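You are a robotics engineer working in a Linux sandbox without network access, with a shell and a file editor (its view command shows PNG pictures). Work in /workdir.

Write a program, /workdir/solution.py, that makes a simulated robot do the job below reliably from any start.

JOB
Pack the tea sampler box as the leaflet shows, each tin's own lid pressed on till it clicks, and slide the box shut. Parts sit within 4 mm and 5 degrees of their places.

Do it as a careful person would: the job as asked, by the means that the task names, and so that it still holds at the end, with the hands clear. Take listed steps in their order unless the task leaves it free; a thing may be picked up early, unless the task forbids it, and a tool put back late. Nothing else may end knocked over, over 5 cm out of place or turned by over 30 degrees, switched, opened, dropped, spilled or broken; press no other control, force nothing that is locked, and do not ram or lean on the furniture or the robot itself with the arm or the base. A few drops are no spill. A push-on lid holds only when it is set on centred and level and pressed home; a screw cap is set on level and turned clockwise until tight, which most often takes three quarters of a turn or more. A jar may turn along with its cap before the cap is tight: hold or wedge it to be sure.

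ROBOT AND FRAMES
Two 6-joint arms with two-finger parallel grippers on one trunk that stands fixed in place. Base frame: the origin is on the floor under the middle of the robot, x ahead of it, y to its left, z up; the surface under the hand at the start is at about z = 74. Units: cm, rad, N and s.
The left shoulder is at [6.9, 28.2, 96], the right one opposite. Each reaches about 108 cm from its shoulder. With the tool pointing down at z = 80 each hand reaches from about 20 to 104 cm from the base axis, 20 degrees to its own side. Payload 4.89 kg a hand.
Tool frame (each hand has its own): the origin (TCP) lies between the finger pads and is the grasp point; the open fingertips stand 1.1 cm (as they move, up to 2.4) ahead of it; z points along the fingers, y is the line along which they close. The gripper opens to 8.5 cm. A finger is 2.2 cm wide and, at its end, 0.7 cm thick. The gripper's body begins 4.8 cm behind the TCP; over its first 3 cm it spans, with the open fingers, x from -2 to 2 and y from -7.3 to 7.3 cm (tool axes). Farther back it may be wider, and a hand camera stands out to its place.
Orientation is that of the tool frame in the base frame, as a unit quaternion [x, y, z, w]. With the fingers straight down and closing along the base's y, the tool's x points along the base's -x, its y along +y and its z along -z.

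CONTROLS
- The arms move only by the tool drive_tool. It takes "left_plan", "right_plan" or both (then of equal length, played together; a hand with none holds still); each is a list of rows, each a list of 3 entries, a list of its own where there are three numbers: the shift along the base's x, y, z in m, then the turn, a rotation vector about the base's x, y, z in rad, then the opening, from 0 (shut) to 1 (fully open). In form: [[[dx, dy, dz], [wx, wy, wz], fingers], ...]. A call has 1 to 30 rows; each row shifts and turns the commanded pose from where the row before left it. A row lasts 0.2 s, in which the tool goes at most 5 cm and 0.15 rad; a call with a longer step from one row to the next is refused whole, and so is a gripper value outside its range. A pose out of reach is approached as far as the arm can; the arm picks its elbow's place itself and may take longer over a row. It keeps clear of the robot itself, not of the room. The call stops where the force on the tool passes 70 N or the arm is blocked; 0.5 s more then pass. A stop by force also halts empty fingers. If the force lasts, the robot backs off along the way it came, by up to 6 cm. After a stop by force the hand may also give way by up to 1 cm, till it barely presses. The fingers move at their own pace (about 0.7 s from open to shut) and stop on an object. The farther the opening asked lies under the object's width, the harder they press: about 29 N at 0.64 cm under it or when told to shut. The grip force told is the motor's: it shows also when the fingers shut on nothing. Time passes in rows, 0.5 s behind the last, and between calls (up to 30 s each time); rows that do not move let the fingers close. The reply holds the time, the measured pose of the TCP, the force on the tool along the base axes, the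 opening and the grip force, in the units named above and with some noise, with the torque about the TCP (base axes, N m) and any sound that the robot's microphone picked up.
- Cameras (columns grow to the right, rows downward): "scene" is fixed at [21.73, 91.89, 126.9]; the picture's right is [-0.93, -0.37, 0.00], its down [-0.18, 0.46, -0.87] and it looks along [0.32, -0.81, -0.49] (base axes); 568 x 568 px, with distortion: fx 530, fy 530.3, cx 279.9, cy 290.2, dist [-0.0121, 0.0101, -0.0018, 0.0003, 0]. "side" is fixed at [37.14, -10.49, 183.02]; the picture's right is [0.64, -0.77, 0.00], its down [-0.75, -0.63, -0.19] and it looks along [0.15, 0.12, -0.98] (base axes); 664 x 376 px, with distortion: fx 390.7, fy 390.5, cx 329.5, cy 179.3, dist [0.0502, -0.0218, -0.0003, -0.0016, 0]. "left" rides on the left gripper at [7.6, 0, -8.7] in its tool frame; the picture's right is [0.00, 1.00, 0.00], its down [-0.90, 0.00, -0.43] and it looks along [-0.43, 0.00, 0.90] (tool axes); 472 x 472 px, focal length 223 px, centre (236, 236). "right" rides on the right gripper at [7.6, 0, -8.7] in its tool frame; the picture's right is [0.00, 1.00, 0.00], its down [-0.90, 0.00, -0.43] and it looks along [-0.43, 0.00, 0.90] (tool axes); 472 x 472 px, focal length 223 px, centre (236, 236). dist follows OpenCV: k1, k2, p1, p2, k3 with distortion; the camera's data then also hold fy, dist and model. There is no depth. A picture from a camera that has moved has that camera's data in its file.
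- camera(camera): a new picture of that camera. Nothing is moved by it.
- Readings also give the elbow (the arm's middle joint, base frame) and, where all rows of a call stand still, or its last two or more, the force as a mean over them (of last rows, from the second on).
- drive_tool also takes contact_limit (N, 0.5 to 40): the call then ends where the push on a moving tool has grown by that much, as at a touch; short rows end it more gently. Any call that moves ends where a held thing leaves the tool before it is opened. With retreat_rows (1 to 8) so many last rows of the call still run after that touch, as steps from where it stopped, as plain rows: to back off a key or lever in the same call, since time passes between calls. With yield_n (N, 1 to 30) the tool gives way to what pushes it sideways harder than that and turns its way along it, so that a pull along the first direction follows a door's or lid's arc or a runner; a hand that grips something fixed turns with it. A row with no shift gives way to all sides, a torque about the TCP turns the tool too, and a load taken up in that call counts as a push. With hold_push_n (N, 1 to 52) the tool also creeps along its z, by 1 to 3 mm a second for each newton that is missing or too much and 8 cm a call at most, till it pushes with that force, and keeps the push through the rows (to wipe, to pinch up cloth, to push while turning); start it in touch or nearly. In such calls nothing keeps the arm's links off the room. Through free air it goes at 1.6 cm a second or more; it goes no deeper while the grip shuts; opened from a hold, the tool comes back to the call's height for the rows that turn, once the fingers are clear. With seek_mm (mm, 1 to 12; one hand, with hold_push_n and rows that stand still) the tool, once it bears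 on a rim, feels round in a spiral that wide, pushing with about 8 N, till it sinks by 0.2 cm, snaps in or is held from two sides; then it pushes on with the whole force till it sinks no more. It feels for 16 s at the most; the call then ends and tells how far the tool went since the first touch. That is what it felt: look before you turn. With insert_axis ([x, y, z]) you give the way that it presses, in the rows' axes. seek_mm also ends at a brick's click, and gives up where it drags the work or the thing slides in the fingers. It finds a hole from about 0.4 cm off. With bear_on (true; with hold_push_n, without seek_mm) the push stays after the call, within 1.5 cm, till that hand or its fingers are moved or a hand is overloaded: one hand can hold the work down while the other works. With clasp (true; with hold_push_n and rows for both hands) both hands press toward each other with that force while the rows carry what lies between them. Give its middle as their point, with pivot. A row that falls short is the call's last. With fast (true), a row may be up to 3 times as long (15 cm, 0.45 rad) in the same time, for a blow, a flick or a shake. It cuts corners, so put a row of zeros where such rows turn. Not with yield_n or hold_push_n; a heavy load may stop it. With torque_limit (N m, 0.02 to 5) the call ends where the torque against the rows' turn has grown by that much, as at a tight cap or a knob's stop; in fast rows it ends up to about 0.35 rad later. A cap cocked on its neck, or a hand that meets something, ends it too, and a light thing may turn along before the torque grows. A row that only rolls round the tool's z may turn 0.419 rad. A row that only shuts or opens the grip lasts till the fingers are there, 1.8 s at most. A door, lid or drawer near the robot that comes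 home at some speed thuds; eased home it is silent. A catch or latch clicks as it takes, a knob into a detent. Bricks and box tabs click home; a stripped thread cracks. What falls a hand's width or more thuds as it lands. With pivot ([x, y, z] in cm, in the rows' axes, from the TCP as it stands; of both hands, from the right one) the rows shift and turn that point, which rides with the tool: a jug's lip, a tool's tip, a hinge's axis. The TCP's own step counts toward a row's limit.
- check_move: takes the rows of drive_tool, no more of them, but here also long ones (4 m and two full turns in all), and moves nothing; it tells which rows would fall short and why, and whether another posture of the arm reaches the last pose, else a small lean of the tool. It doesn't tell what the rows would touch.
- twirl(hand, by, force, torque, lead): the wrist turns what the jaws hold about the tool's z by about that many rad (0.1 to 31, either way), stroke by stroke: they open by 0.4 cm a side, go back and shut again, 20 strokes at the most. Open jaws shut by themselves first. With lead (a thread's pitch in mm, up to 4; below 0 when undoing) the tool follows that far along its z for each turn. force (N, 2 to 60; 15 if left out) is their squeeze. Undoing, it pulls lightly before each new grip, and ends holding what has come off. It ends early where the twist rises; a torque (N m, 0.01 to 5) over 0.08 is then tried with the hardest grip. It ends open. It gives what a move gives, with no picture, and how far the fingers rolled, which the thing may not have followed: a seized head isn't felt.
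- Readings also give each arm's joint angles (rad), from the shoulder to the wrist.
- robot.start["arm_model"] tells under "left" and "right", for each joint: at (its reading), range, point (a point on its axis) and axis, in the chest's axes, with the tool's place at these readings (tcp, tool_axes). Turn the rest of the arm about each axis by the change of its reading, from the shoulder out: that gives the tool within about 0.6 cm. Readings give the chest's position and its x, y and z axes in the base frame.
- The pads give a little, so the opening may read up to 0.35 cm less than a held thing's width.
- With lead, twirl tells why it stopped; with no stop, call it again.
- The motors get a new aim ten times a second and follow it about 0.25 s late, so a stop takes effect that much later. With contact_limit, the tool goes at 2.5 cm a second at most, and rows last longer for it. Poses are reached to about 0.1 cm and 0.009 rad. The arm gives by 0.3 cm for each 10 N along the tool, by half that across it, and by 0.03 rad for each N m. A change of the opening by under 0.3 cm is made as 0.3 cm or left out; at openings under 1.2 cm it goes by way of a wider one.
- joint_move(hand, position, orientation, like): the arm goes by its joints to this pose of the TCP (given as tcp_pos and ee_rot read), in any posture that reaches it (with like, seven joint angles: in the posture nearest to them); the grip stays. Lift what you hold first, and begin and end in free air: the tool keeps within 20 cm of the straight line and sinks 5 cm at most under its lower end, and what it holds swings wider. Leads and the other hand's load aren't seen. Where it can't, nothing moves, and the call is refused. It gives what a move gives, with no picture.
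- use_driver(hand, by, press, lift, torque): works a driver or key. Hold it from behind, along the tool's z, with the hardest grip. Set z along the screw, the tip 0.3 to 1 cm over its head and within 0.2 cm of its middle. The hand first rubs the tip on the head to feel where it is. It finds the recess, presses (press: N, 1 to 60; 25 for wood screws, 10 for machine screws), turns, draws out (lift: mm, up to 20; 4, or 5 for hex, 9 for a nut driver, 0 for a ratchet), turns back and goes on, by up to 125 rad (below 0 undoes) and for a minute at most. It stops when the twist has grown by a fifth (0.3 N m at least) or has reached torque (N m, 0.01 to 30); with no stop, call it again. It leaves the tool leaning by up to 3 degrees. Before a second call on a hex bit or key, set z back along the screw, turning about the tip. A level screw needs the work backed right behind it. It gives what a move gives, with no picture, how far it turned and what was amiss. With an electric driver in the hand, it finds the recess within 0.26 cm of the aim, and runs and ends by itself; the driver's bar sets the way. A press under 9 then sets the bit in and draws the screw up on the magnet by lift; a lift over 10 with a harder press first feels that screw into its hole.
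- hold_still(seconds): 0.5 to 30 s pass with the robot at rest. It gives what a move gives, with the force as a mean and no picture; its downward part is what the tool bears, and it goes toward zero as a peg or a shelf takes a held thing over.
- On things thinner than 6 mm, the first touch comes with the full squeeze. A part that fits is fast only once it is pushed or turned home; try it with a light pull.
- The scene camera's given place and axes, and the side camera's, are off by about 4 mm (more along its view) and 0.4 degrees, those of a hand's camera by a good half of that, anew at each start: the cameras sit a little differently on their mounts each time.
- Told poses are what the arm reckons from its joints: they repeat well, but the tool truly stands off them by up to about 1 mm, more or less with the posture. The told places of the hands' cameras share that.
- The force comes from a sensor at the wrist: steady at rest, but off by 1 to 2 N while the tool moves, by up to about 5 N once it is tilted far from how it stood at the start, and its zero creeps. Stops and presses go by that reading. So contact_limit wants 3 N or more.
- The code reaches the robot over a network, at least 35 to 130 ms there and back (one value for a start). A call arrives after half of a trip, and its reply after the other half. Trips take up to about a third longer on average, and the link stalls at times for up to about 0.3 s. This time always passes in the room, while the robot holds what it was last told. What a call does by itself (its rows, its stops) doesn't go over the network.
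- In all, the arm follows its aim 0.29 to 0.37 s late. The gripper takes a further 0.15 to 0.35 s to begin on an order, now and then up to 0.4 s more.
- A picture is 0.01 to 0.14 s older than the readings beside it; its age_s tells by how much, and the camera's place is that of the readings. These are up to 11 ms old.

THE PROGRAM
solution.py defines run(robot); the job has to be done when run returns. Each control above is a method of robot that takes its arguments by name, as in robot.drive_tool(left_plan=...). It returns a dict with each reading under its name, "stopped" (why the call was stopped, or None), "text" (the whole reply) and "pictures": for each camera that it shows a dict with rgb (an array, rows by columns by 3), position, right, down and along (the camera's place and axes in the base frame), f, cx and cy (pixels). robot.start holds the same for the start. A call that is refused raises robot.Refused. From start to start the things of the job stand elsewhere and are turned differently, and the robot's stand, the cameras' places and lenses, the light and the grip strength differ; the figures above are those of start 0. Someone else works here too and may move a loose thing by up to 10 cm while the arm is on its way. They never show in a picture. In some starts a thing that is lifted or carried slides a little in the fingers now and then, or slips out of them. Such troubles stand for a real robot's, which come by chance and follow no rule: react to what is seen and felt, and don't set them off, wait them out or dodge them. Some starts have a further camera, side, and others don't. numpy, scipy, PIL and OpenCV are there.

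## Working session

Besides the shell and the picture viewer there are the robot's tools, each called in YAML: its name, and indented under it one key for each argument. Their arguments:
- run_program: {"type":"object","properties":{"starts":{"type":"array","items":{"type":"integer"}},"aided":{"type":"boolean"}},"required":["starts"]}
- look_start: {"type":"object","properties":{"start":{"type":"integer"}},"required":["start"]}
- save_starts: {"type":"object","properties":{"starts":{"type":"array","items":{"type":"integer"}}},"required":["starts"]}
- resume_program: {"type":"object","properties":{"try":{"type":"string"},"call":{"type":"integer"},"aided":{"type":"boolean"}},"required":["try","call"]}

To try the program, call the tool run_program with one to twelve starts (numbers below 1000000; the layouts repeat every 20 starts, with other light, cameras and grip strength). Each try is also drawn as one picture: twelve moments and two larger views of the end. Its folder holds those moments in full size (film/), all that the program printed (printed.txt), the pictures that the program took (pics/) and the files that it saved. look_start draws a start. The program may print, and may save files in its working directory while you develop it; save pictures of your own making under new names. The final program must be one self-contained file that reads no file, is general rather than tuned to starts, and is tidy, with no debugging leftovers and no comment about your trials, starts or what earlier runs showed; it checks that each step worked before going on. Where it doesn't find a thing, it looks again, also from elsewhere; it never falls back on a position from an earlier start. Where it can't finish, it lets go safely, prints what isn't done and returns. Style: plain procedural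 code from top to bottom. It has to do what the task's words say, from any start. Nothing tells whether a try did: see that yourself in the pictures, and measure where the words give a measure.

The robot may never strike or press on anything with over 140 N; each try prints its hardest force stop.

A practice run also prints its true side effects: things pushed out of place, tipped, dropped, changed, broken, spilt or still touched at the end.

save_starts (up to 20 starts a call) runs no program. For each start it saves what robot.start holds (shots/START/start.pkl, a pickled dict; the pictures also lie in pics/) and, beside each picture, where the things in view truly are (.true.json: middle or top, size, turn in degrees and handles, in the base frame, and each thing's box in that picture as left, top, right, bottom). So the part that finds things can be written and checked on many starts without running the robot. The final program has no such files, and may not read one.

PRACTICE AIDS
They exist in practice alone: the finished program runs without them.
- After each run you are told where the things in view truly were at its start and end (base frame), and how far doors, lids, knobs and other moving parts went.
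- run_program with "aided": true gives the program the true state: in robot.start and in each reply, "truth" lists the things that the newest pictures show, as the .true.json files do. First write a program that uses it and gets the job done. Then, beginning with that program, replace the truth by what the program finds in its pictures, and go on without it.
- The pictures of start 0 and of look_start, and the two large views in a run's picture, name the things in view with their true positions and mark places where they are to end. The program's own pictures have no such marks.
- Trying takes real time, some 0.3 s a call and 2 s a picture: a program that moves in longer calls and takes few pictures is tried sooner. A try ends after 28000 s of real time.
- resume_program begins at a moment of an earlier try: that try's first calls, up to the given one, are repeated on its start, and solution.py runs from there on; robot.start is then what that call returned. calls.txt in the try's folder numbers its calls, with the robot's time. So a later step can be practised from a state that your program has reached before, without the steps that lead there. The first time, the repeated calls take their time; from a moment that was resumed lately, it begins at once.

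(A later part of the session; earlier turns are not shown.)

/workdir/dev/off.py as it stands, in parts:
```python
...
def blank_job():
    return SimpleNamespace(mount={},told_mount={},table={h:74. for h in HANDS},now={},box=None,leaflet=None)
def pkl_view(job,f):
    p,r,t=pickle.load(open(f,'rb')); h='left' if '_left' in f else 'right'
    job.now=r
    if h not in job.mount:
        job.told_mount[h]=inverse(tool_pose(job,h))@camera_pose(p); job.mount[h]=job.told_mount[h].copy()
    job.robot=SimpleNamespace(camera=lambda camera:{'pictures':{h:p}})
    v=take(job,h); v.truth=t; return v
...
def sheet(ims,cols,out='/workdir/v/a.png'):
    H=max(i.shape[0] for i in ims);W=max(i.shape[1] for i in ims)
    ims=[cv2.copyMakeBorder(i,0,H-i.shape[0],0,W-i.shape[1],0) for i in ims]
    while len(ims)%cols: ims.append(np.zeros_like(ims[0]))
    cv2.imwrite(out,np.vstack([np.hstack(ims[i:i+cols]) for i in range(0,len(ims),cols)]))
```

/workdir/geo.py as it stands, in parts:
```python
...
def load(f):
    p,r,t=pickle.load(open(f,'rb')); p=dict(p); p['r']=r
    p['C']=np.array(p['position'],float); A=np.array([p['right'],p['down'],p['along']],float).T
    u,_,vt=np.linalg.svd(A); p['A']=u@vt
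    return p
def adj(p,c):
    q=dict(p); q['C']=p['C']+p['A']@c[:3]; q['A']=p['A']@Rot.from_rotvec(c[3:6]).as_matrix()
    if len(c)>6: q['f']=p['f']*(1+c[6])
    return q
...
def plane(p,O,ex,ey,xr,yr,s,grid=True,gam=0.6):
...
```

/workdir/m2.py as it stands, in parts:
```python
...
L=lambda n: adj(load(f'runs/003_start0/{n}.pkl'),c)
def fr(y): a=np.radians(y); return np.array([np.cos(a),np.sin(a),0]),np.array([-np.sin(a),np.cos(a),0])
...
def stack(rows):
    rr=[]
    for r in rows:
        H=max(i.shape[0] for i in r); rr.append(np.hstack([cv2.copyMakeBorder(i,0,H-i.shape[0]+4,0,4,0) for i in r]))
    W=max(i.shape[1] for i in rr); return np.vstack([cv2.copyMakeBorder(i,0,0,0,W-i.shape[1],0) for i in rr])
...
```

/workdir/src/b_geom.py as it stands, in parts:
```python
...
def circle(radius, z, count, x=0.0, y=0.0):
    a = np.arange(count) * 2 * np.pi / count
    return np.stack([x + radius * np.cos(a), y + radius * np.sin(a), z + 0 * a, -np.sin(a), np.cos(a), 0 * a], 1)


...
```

View /workdir/v/a.png

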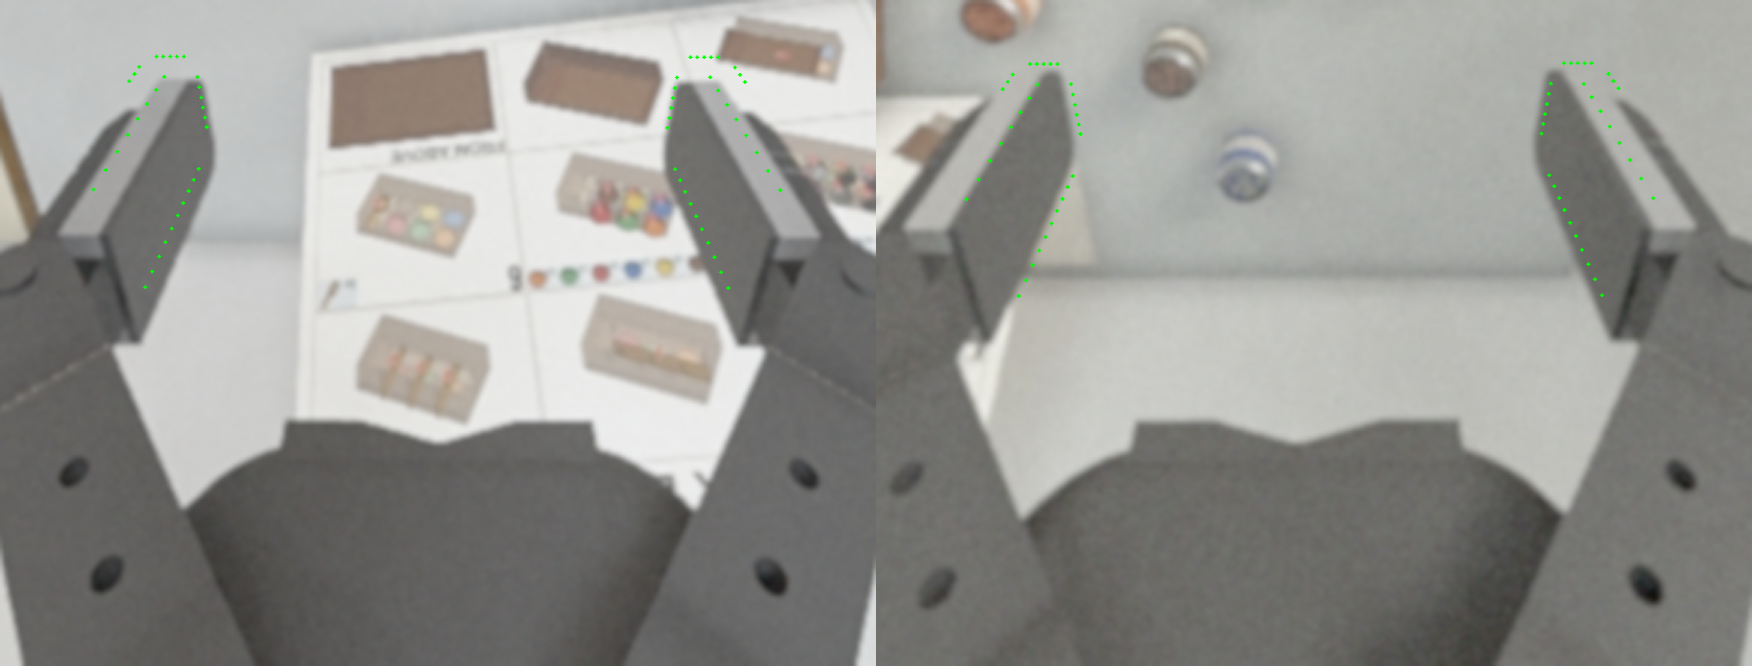

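```bash
cd /workdir && cat > t2.py <<'EOF'
exec(open('dev/off.py').read())
d=sys.argv[1]
job=blank_job(); V=[pkl_view(job,f'{d}/ov_{h}{k}.pkl') for h in HANDS for k in range(3)]
sheet([np.clip(v.rgb[:400,:,::-1],0,255).astype(np.uint8) for v in V],3)
for t in V[0].truth+V[3].truth: print(t['name'],t['centre'],t.get('size'),t['yaw'])
EOF
python3 t2.py runs/004_start21
```

```text
sampler box [73.3, -10.3, 77.1] [23.4, 12.8, 6.2] -14.0
long divider [66.0, -30.5, 76.4] [18.3, 0.4, 3.6] -75.0
short divider [54.4, -33.6, 76.4] [11.1, 0.4, 3.6] -75.0
short divider [58.3, -32.6, 76.4] [11.1, 0.4, 3.6] -75.0
short divider [62.1, -31.5, 76.4] [11.1, 0.4, 3.6] -75.0
rooibos tin [78.6, 4.5, 75.9] [4.6, 4.6, 3.9] -28.0
mint tin [71.1, 37.4, 75.9] [4.6, 4.6, 3.9] 148.0
hibiscus tin [68.6, 5.2, 75.9] [4.6, 4.6, 3.9] 153.0
blue pea tin [93.8, 21.8, 75.9] [4.6, 4.6, 3.9] 131.0
fennel tin [61.7, 26.0, 75.9] [4.6, 4.6, 3.9] -144.0
cacao tin [83.5, 16.8, 75.9] [4.6, 4.6, 3.9] -36.0
caddy scoop [81.0, -29.1, 74.9] [2.6, 9.6, 1.8] -94.0
sliding lid [50.3, -7.9, 74.9] [23.0, 11.8, 1.8] -85.0
rooibos lid [49.9, 24.6, 74.6] [4.9, 4.8, 1.2] 159.0
mint lid [75.9, 23.4, 74.6] [4.9, 4.8, 1.2] -90.0
hibiscus lid [46.1, 15.1, 74.6] [4.9, 4.8, 1.2] -159.0
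sampler box [73.3, -10.3, 77.1] [23.4, 12.8, 6.2] -14.0
long divider [66.0, -30.5, 76.4] [18.3, 0.4, 3.6] -75.0
short divider [54.4, -33.6, 76.4] [11.1, 0.4, 3.6] -75.0
short divider [58.3, -32.6, 76.4] [11.1, 0.4, 3.6] -75.0
short divider [62.1, -31.5, 76.4] [11.1, 0.4, 3.6] -75.0
rooibos tin [78.6, 4.5, 75.9] [4.6, 4.6, 3.9] -28.0
mint tin [71.1, 37.4, 75.9] [4.6, 4.6, 3.9] 148.0
hibiscus tin [68.6, 5.2, 75.9] [4.6, 4.6, 3.9] 153.0
blue pea tin [93.8, 21.8, 75.9] [4.6, 4.6, 3.9] 131.0
fennel tin [61.7, 26.0, 75.9] [4.6, 4.6, 3.9] -144.0
cacao tin [83.5, 16.8, 75.9] [4.6, 4.6, 3.9] -36.0
caddy scoop [81.0, -29.1, 74.9] [2.6, 9.6, 1.8] -94.0
sliding lid [50.3, -7.9, 74.9] [23.0, 11.8, 1.8] -85.0
rooibos lid [49.9, 24.6, 74.6] [4.9, 4.8, 1.2] 159.0
mint lid [75.9, 23.4, 74.6] [4.9, 4.8, 1.2] -90.0
hibiscus lid [46.1, 15.1, 74.6] [4.9, 4.8, 1.2] -159.0
```

View /workdir/v/a.png

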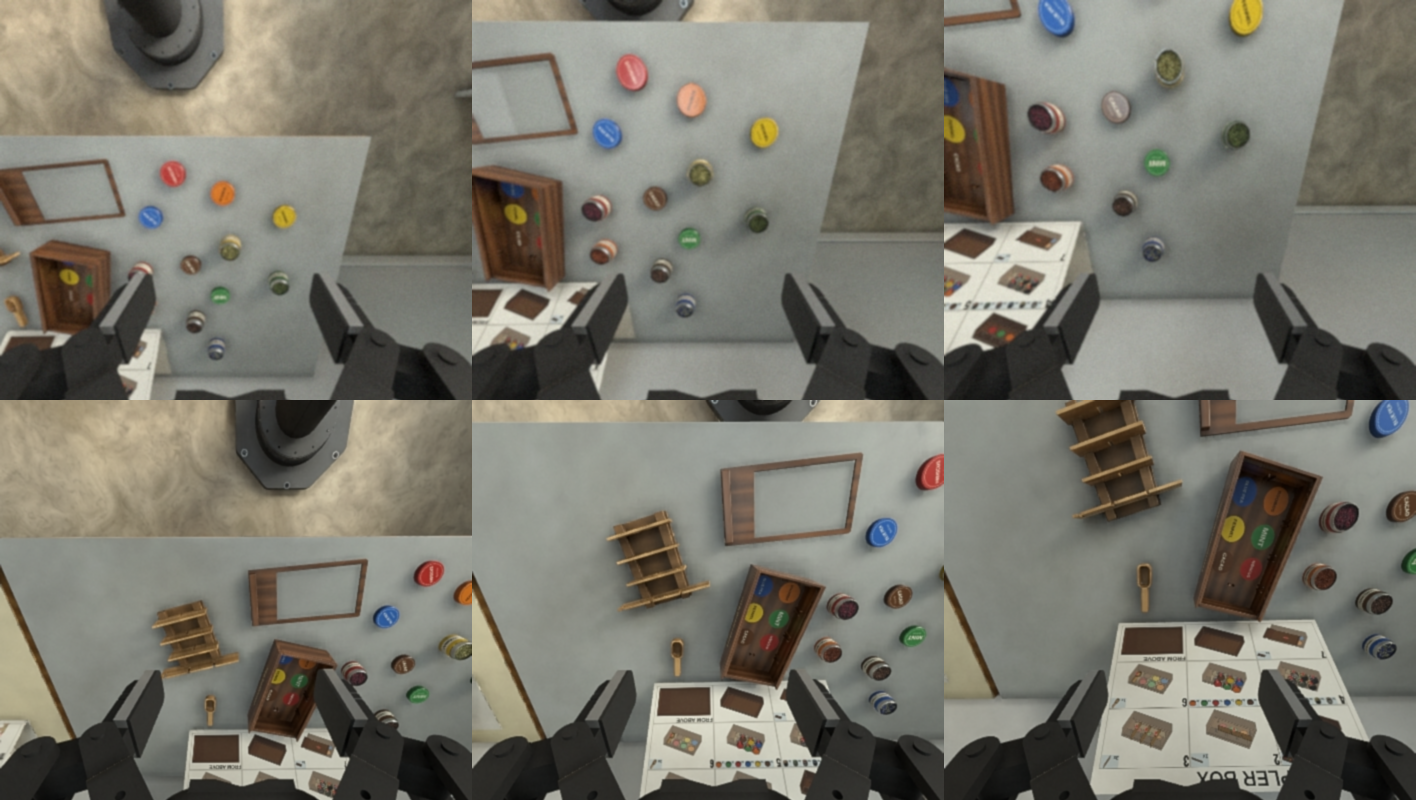

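```bash
cd /workdir && ls runs/002_start0 runs/003_start0 | grep pkl | tr '\n' ' '; cat geo.py; sed -n 1,40p m2.py
```

```text
box_a.pkl box_b.pkl box_c.pkl box_d.pkl box_top.pkl cap_a.pkl leaf0.pkl leaf1.pkl leaf2.pkl leaf3.pkl leaf4.pkl leaf5.pkl leaf6.pkl leaf7.pkl leaf8.pkl leaf_all.pkl lid_a.pkl lid_b.pkl lid_top.pkl rack_a.pkl rack_b.pkl rack_top.pkl scoop_a.pkl scoop_top.pkl tin_a.pkl tin_top.pkl box_top.pkl cap_side.pkl finger0.pkl finger10.pkl finger3.pkl finger6.pkl finger_flat.pkl groove_end.pkl groove_end2.pkl groove_end3.pkl groove_side.pkl groove_side2.pkl lid_bar.pkl lid_front.pkl long_face.pkl peg.pkl peg2.pkl rack_top.pkl rib_end.pkl rib_side.pkl rib_side2.pkl scoop_side.pkl short_face.pkl tin_side.pkl import numpy as np, cv2, pickle, glob
from scipy.spatial.transform import Rotation as Rot
from scipy.optimize import least_squares
def load(f):
    p,r,t=pickle.load(open(f,'rb')); p=dict(p); p['r']=r
    p['C']=np.array(p['position'],float); A=np.array([p['right'],p['down'],p['along']],float).T
    u,_,vt=np.linalg.svd(A); p['A']=u@vt
    return p
def adj(p,c):
    q=dict(p); q['C']=p['C']+p['A']@c[:3]; q['A']=p['A']@Rot.from_rotvec(c[3:6]).as_matrix()
    if len(c)>6: q['f']=p['f']*(1+c[6])
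    return q
def proj(p,X,o=-0.5):
    Y=(np.asarray(X,float)-p['C'])@p['A']
    return np.stack([p['cx']+o+p['f']*Y[...,0]/Y[...,2],p['cy']+o+p['f']*Y[...,1]/Y[...,2]],-1)
def ray(p,uv,o=-0.5):
    uv=np.asarray(uv,float)
    return np.stack([(uv[...,0]-p['cx']-o)/p['f'],(uv[...,1]-p['cy']-o)/p['f'],np.ones(uv.shape[:-1])],-1)@p['A'].T
def onz(p,uv,z):
    d=ray(p,uv); return p['C']+d*((z-p['C'][2])/d[...,2])[...,None]
def plane(p,O,ex,ey,xr,yr,s,grid=True,gam=0.6):
    xs=np.arange(xr[0],xr[1],1/s); ys=np.arange(yr[1],yr[0],-1/s)
    X=np.asarray(O)+xs[None,:,None]*np.asarray(ex)+ys[:,None,None]*np.asarray(ey)
    uv=proj(p,X).astype(np.float32)
    im=cv2.remap(p['rgb'][:,:,::-1].copy(),uv[...,0],uv[...,1],cv2.INTER_CUBIC)
    im=(255*(im/255.)**gam).astype(np.uint8)
    if grid:
        for x in range(int(np.ceil(xr[0])),int(xr[1])+1):
            for y in range(int(np.ceil(yr[0])),int(yr[1])+1):
                a,b=int(round((x-xr[0])*s)),int(round((yr[1]-y)*s))
                cv2.drawMarker(im,(a,b),(255,255,0),cv2.MARKER_CROSS,4,1)
            cv2.putText(im,str(x),(int((x-xr[0])*s)-5,10),0,0.35,(0,255,255),1)
        for y in range(int(np.ceil(yr[0])),int(yr[1])+1):
            cv2.putText(im,str(y),(0,int((yr[1]-y)*s)+3),0,0.35,(0,255,255),1)
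    return im
from geo import *
c=np.array([-0.1721,0.1476,-0.3348,0.0088,0.0085,-0.0019])
L=lambda n: adj(load(f'runs/003_start0/{n}.pkl'),c)
def fr(y): a=np.radians(y); return np.array([np.cos(a),np.sin(a),0]),np.array([-np.sin(a),np.cos(a),0])
Z=np.array([0,0,1.])
def stack(rows):
    rr=[]
    for r in rows:
        H=max(i.shape[0] for i in r); rr.append(np.hstack([cv2.copyMakeBorder(i,0,H-i.shape[0]+4,0,4,0) for i in r]))
    W=max(i.shape[1] for i in rr); return np.vstack([cv2.copyMakeBorder(i,0,0,0,W-i.shape[1],0) for i in rr])
if __name__=='__main__':
    u,v=fr(-89); O=np.array([62.8,6.7,74])
    a=plane(L('groove_end'),O+11.7*u,v,Z,(-7,7),(-0.5,7),50)
    b=plane(L('groove_side'),O+5.6*v,u,Z,(4,12.5),(0,7),50)
    b2=plane(L('rib_side'),O+5.2*v,u,Z,(-2,3),(0,7),50)
    d=plane(L('rib_end'),O-10.5*u,v,Z,(-2,2),(0,7),50)
    d2=plane(L('peg'),O+7.5*u,v,Z,(-2,2),(0,3),50)
    x,y=fr(-92)
    e=plane(L('short_face'),np.array([45.3,-23.9,74])-0.2*y,x,Z,(-6,6),(-0.5,5),50)
    f=plane(L('long_face'),np.array([57.3,-24.5,74])-0.2*y,x,Z,(-10,10),(0,5),50)
    g=plane(L('tin_side'),np.array([58.8,33.3,74]),[1,0,0],Z,(-3,3),(-1,6),50)
    h=plane(L('finger6'),np.array([50,-13+2.1,100]),[1,0,0],Z,(-6.5,6.5),(-3,5),50)
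    cv2.imwrite('v/a.png',stack([[a,b,b2],[d,d2,g,h],[f],[e]]))
```

```bash
cd /workdir && cat > t3.py <<'EOF'
from geo import *
from m2 import fr,stack,Z
import json
cR=np.array([-0.19,0,0.345,0,-0.0078,-0.006]); cL=np.array([-0.15,0.06,-0.345,0.004,0.006,-0.0014])
R=lambda n: adj(load(f'runs/002_start0/{n}.pkl'),cR); L=lambda n: adj(load(f'runs/003_start0/{n}.pkl'),cL)
T=json.load(open(glob.glob('shots/0/pics/*scene.true.json')[0]))
for t in (T if isinstance(T,list) else T['things']):
    if 'sliding' in t['name'] or 'scoop' in t['name']: print(t)
t=[t for t in (T if isinstance(T,list) else T['things']) if 'sliding' in t['name']][0]
x,y=fr(t['yaw']); O=np.array([*t['centre'][:2],74.])
a=plane(R('lid_top'),O+0.4*Z,x,y,(-12.5,12.5),(-7,7),36)
b=plane(R('lid_top'),O+1.8*Z,x,y,(7,13),(-7,7),36)
ims=[cv2.resize((255*(f(n)['rgb'][:400,:,::-1]/255)**.6).astype(np.uint8),None,fx=1.2,fy=1.2) for f,n in ((L,'lid_bar'),(L,'lid_front'))]
cv2.imwrite('v/a.png',stack([[a,b],ims]))
EOF
python3 t3.py
```

```text
{'name': 'caddy scoop', 'centre': [69.8, -12.2, 74.9], 'size': [2.6, 9.6, 1.8], 'yaw': 135.0, 'tilt': 0, 'foot_top_z': [74.0, 75.8], 'box': [247, 236, 275, 243]}
{'name': 'sliding lid', 'centre': [44.1, 8.8, 74.9], 'size': [23.0, 11.8, 1.8], 'yaw': -90.0, 'tilt': 0, 'foot_top_z': [74.0, 75.8], 'box': [282, 272, 379, 350]}
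```

View /workdir/v/a.png

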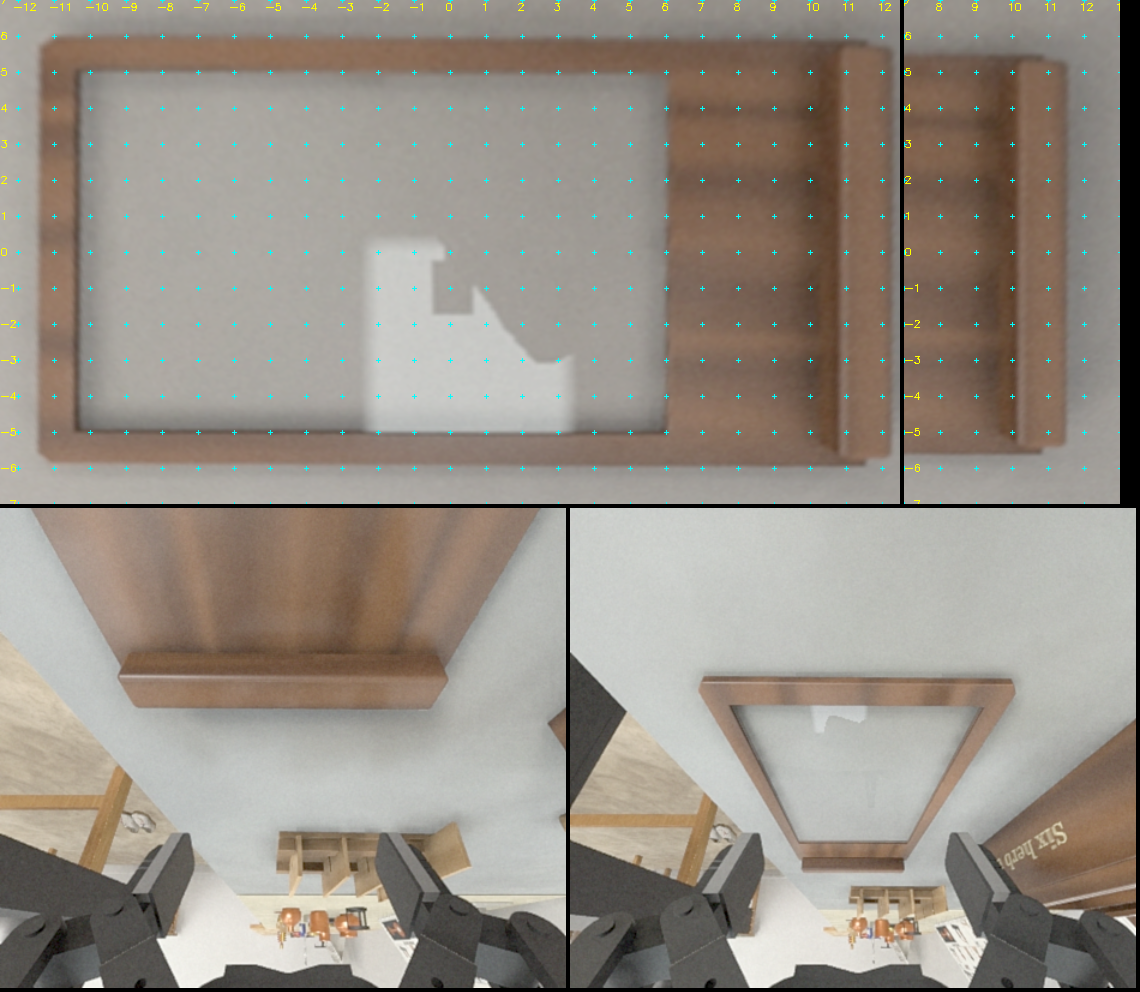

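```bash
cd /workdir && cat > t3.py <<'EOF'
from geo import *
from m2 import fr,stack,Z
import json
cR=np.array([-0.19,0,0.345,0,-0.0078,-0.006]); cL=np.array([-0.15,0.06,-0.345,0.004,0.006,-0.0014])
R=lambda n: adj(load(f'runs/002_start0/{n}.pkl'),cR); L=lambda n: adj(load(f'runs/003_start0/{n}.pkl'),cL)
x,y=fr(45); O=np.array([69.8,-12.2,74.])
a=plane(R('scoop_top'),O+1.8*Z,x,y,(-6,6),(-2.5,2.5),50)
b=plane(R('scoop_top'),O+1.0*Z,x,y,(-6,6),(-2.5,2.5),50)
p=L('scoop_side'); print(p['C']-O, x,y)
s=np.sign((p['C']-O)@y)
c=plane(p,O+0.75*s*y,x,Z,(-6,6),(-1,3.5),50)
d=plane(p,O+1.3*s*y,x,Z,(-6,6),(-1,3.5),50)
ims=[cv2.resize((255*(f(n)['rgb'][:300,:,::-1]/255)**.6).astype(np.uint8),None,fx=1.3,fy=1.3,interpolation=cv2.INTER_CUBIC) for f,n in ((R,'scoop_a'),(R,'leaf5'))]
cv2.imwrite('v/a.png',stack([[a,b],[c,d],ims]))
EOF
python3 t3.py
```

```text
[-5.05811936  4.60203792 10.09253006] [0.70710678 0.70710678 0.        ] [-0.70710678  0.70710678  0.        ]
```

View /workdir/v/a.png

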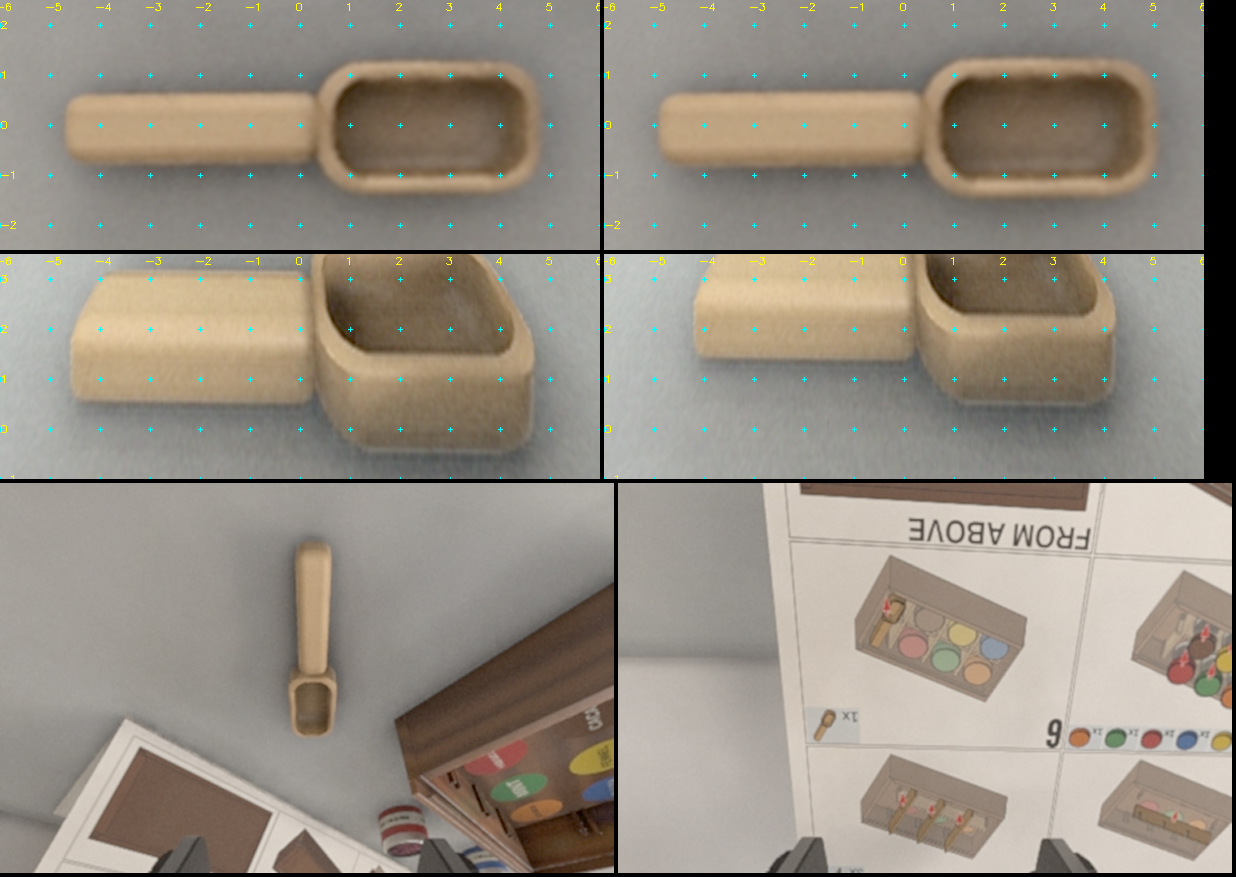

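```bash
cd /workdir && cat > t3.py <<'EOF'
from geo import *
from m2 import stack
ims=[]
for n in ('leaf5','leaf6'):
    im=load(f'runs/002_start0/{n}.pkl')['rgb'][::-1,::-1,::-1]
    im=im[472-215:472-45,472-345:472-125].astype(np.float32)
    im=np.clip((im-60)*1.7,0,255).astype(np.uint8)
    ims.append(cv2.resize(im,None,fx=4,fy=4,interpolation=cv2.INTER_CUBIC))
cv2.imwrite('v/a.png',stack([ims]))
EOF
python3 t3.py
```

```text
(no output)
```

View /workdir/v/a.png

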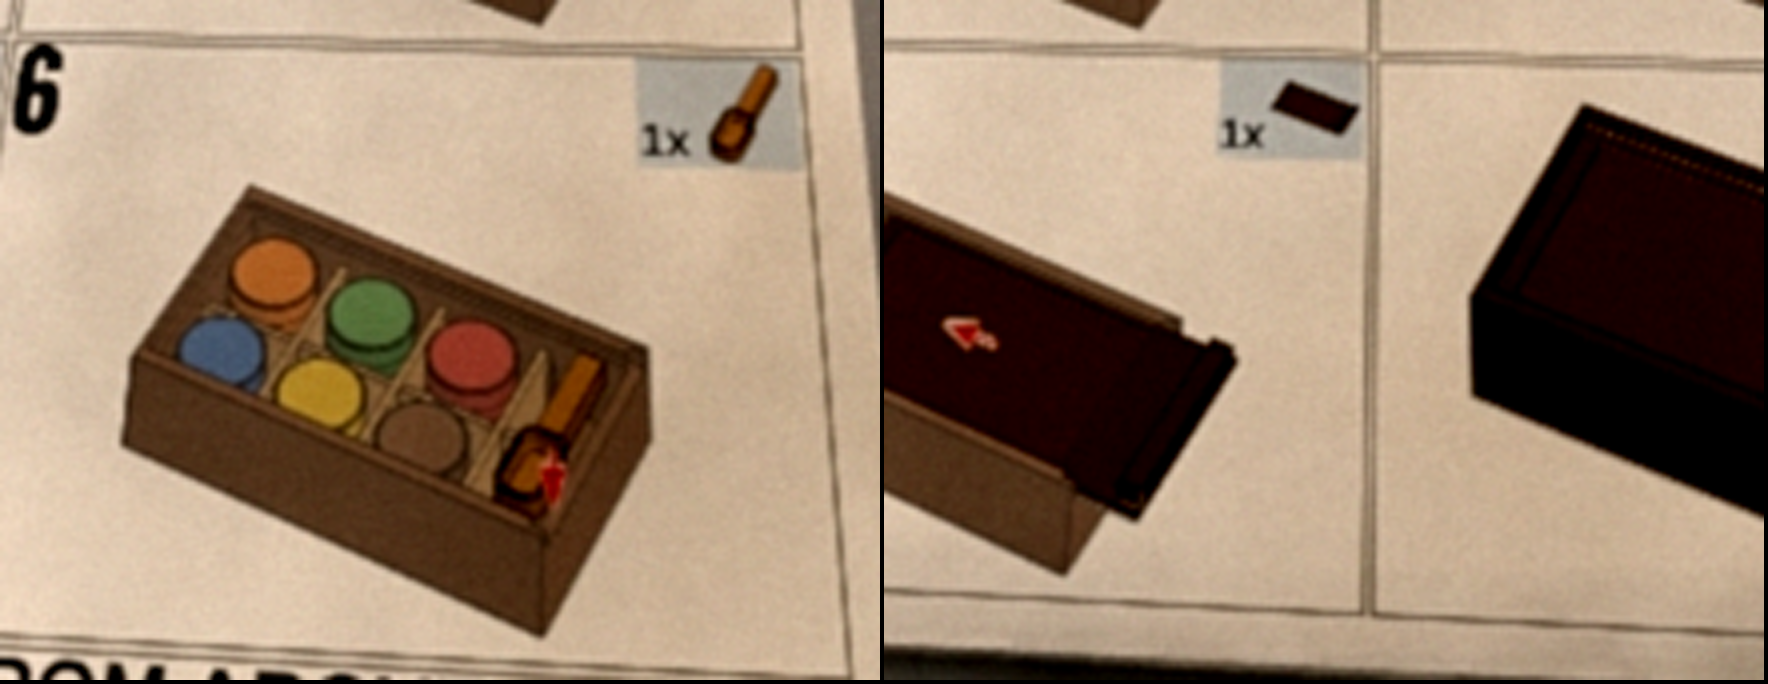

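```bash
cd /workdir && cat > t3.py <<'EOF'
from geo import *
im=load(f'runs/002_start0/leaf5.pkl')['rgb'][::-1,::-1,::-1]
im=im[472-215:472-45,472-345:472-125].astype(np.float32)
im=cv2.resize(np.clip((im-30)*1.6,0,255).astype(np.uint8),None,fx=4,fy=4,interpolation=cv2.INTER_CUBIC)
P3=[(-11.7,6.4,6.2),(11.7,6.4,6.2),(11.7,-6.4,6.2),(-11.7,-6.4,6.2),(-11.7,-6.4,0),(11.7,-6.4,0),(11.7,6.4,0)]+[(u,v,4.65) for v in (2.9,-2.9) for u in (-8.2,-2.4,3.4)]
P2=[(250,185),(648,348),(545,537),(135,352),(123,443),(543,637),(652,440),(274,270),(371,310),(471,353),(221,350),(320,394),(423,437)]
P3=np.array(P3);P2=np.array(P2,float)
def pr(M,X):
    Y=np.c_[X,np.ones(len(X))]@np.r_[M,1].reshape(3,4).T; return Y[:,:2]/Y[:,2:]
def res(m):
    X=P3.copy(); X[7:,2]+=m[11]; return (pr(m[:11],X)-P2).ravel()
s=least_squares(res,np.r_[17,8,0,400,7,-14,-15,450,0,0,0,0],x_scale='jac'); M=s.x[:11]; print(s.fun.round(1),s.x[11])
def scoop(u,v,z):
    pts=[(x,y,1.8) for x in np.linspace(-4.8,.3,12) for y in (-.7,.7)]+[(2.55+2.25*np.sign(np.cos(a))*abs(np.cos(a))**.45,1.3*np.sign(np.sin(a))*abs(np.sin(a))**.6,1.8) for a in np.linspace(0,6.28,40)]+[(-4.8,-.7,.6),(-4.8,.7,.6),(0.3,.7,.6)]
    return np.array([(u+y,v-x,z+h) for x,y,h in pts])
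out=[]
for u,z in ((8.7,3.6),(9.0,3.6),(9.2,3.6)):
    big=cv2.resize(im[320:560,440:680],None,fx=2.5,fy=2.5,interpolation=cv2.INTER_CUBIC)
    for a in (pr(M,scoop(u,0,z))-[440,320])*2.5: cv2.circle(big,(int(a[0]),int(a[1])),2,(0,255,0),-1)
    out.append(big)
cv2.imwrite('v/a.png',np.hstack(out))
EOF
python3 t3.py
```

```text
[-0.8 -0.6  0.9 -0.2 -0.8 -0.5 -0.5  1.2 -0.1 -0.4  0.6  0.9 -0.8 -0.6
  0.   0.6  0.1  1.6  0.6  1.   1.3 -1.   0.5 -1.8 -0.9 -0.1] 0.23485976140025203
```

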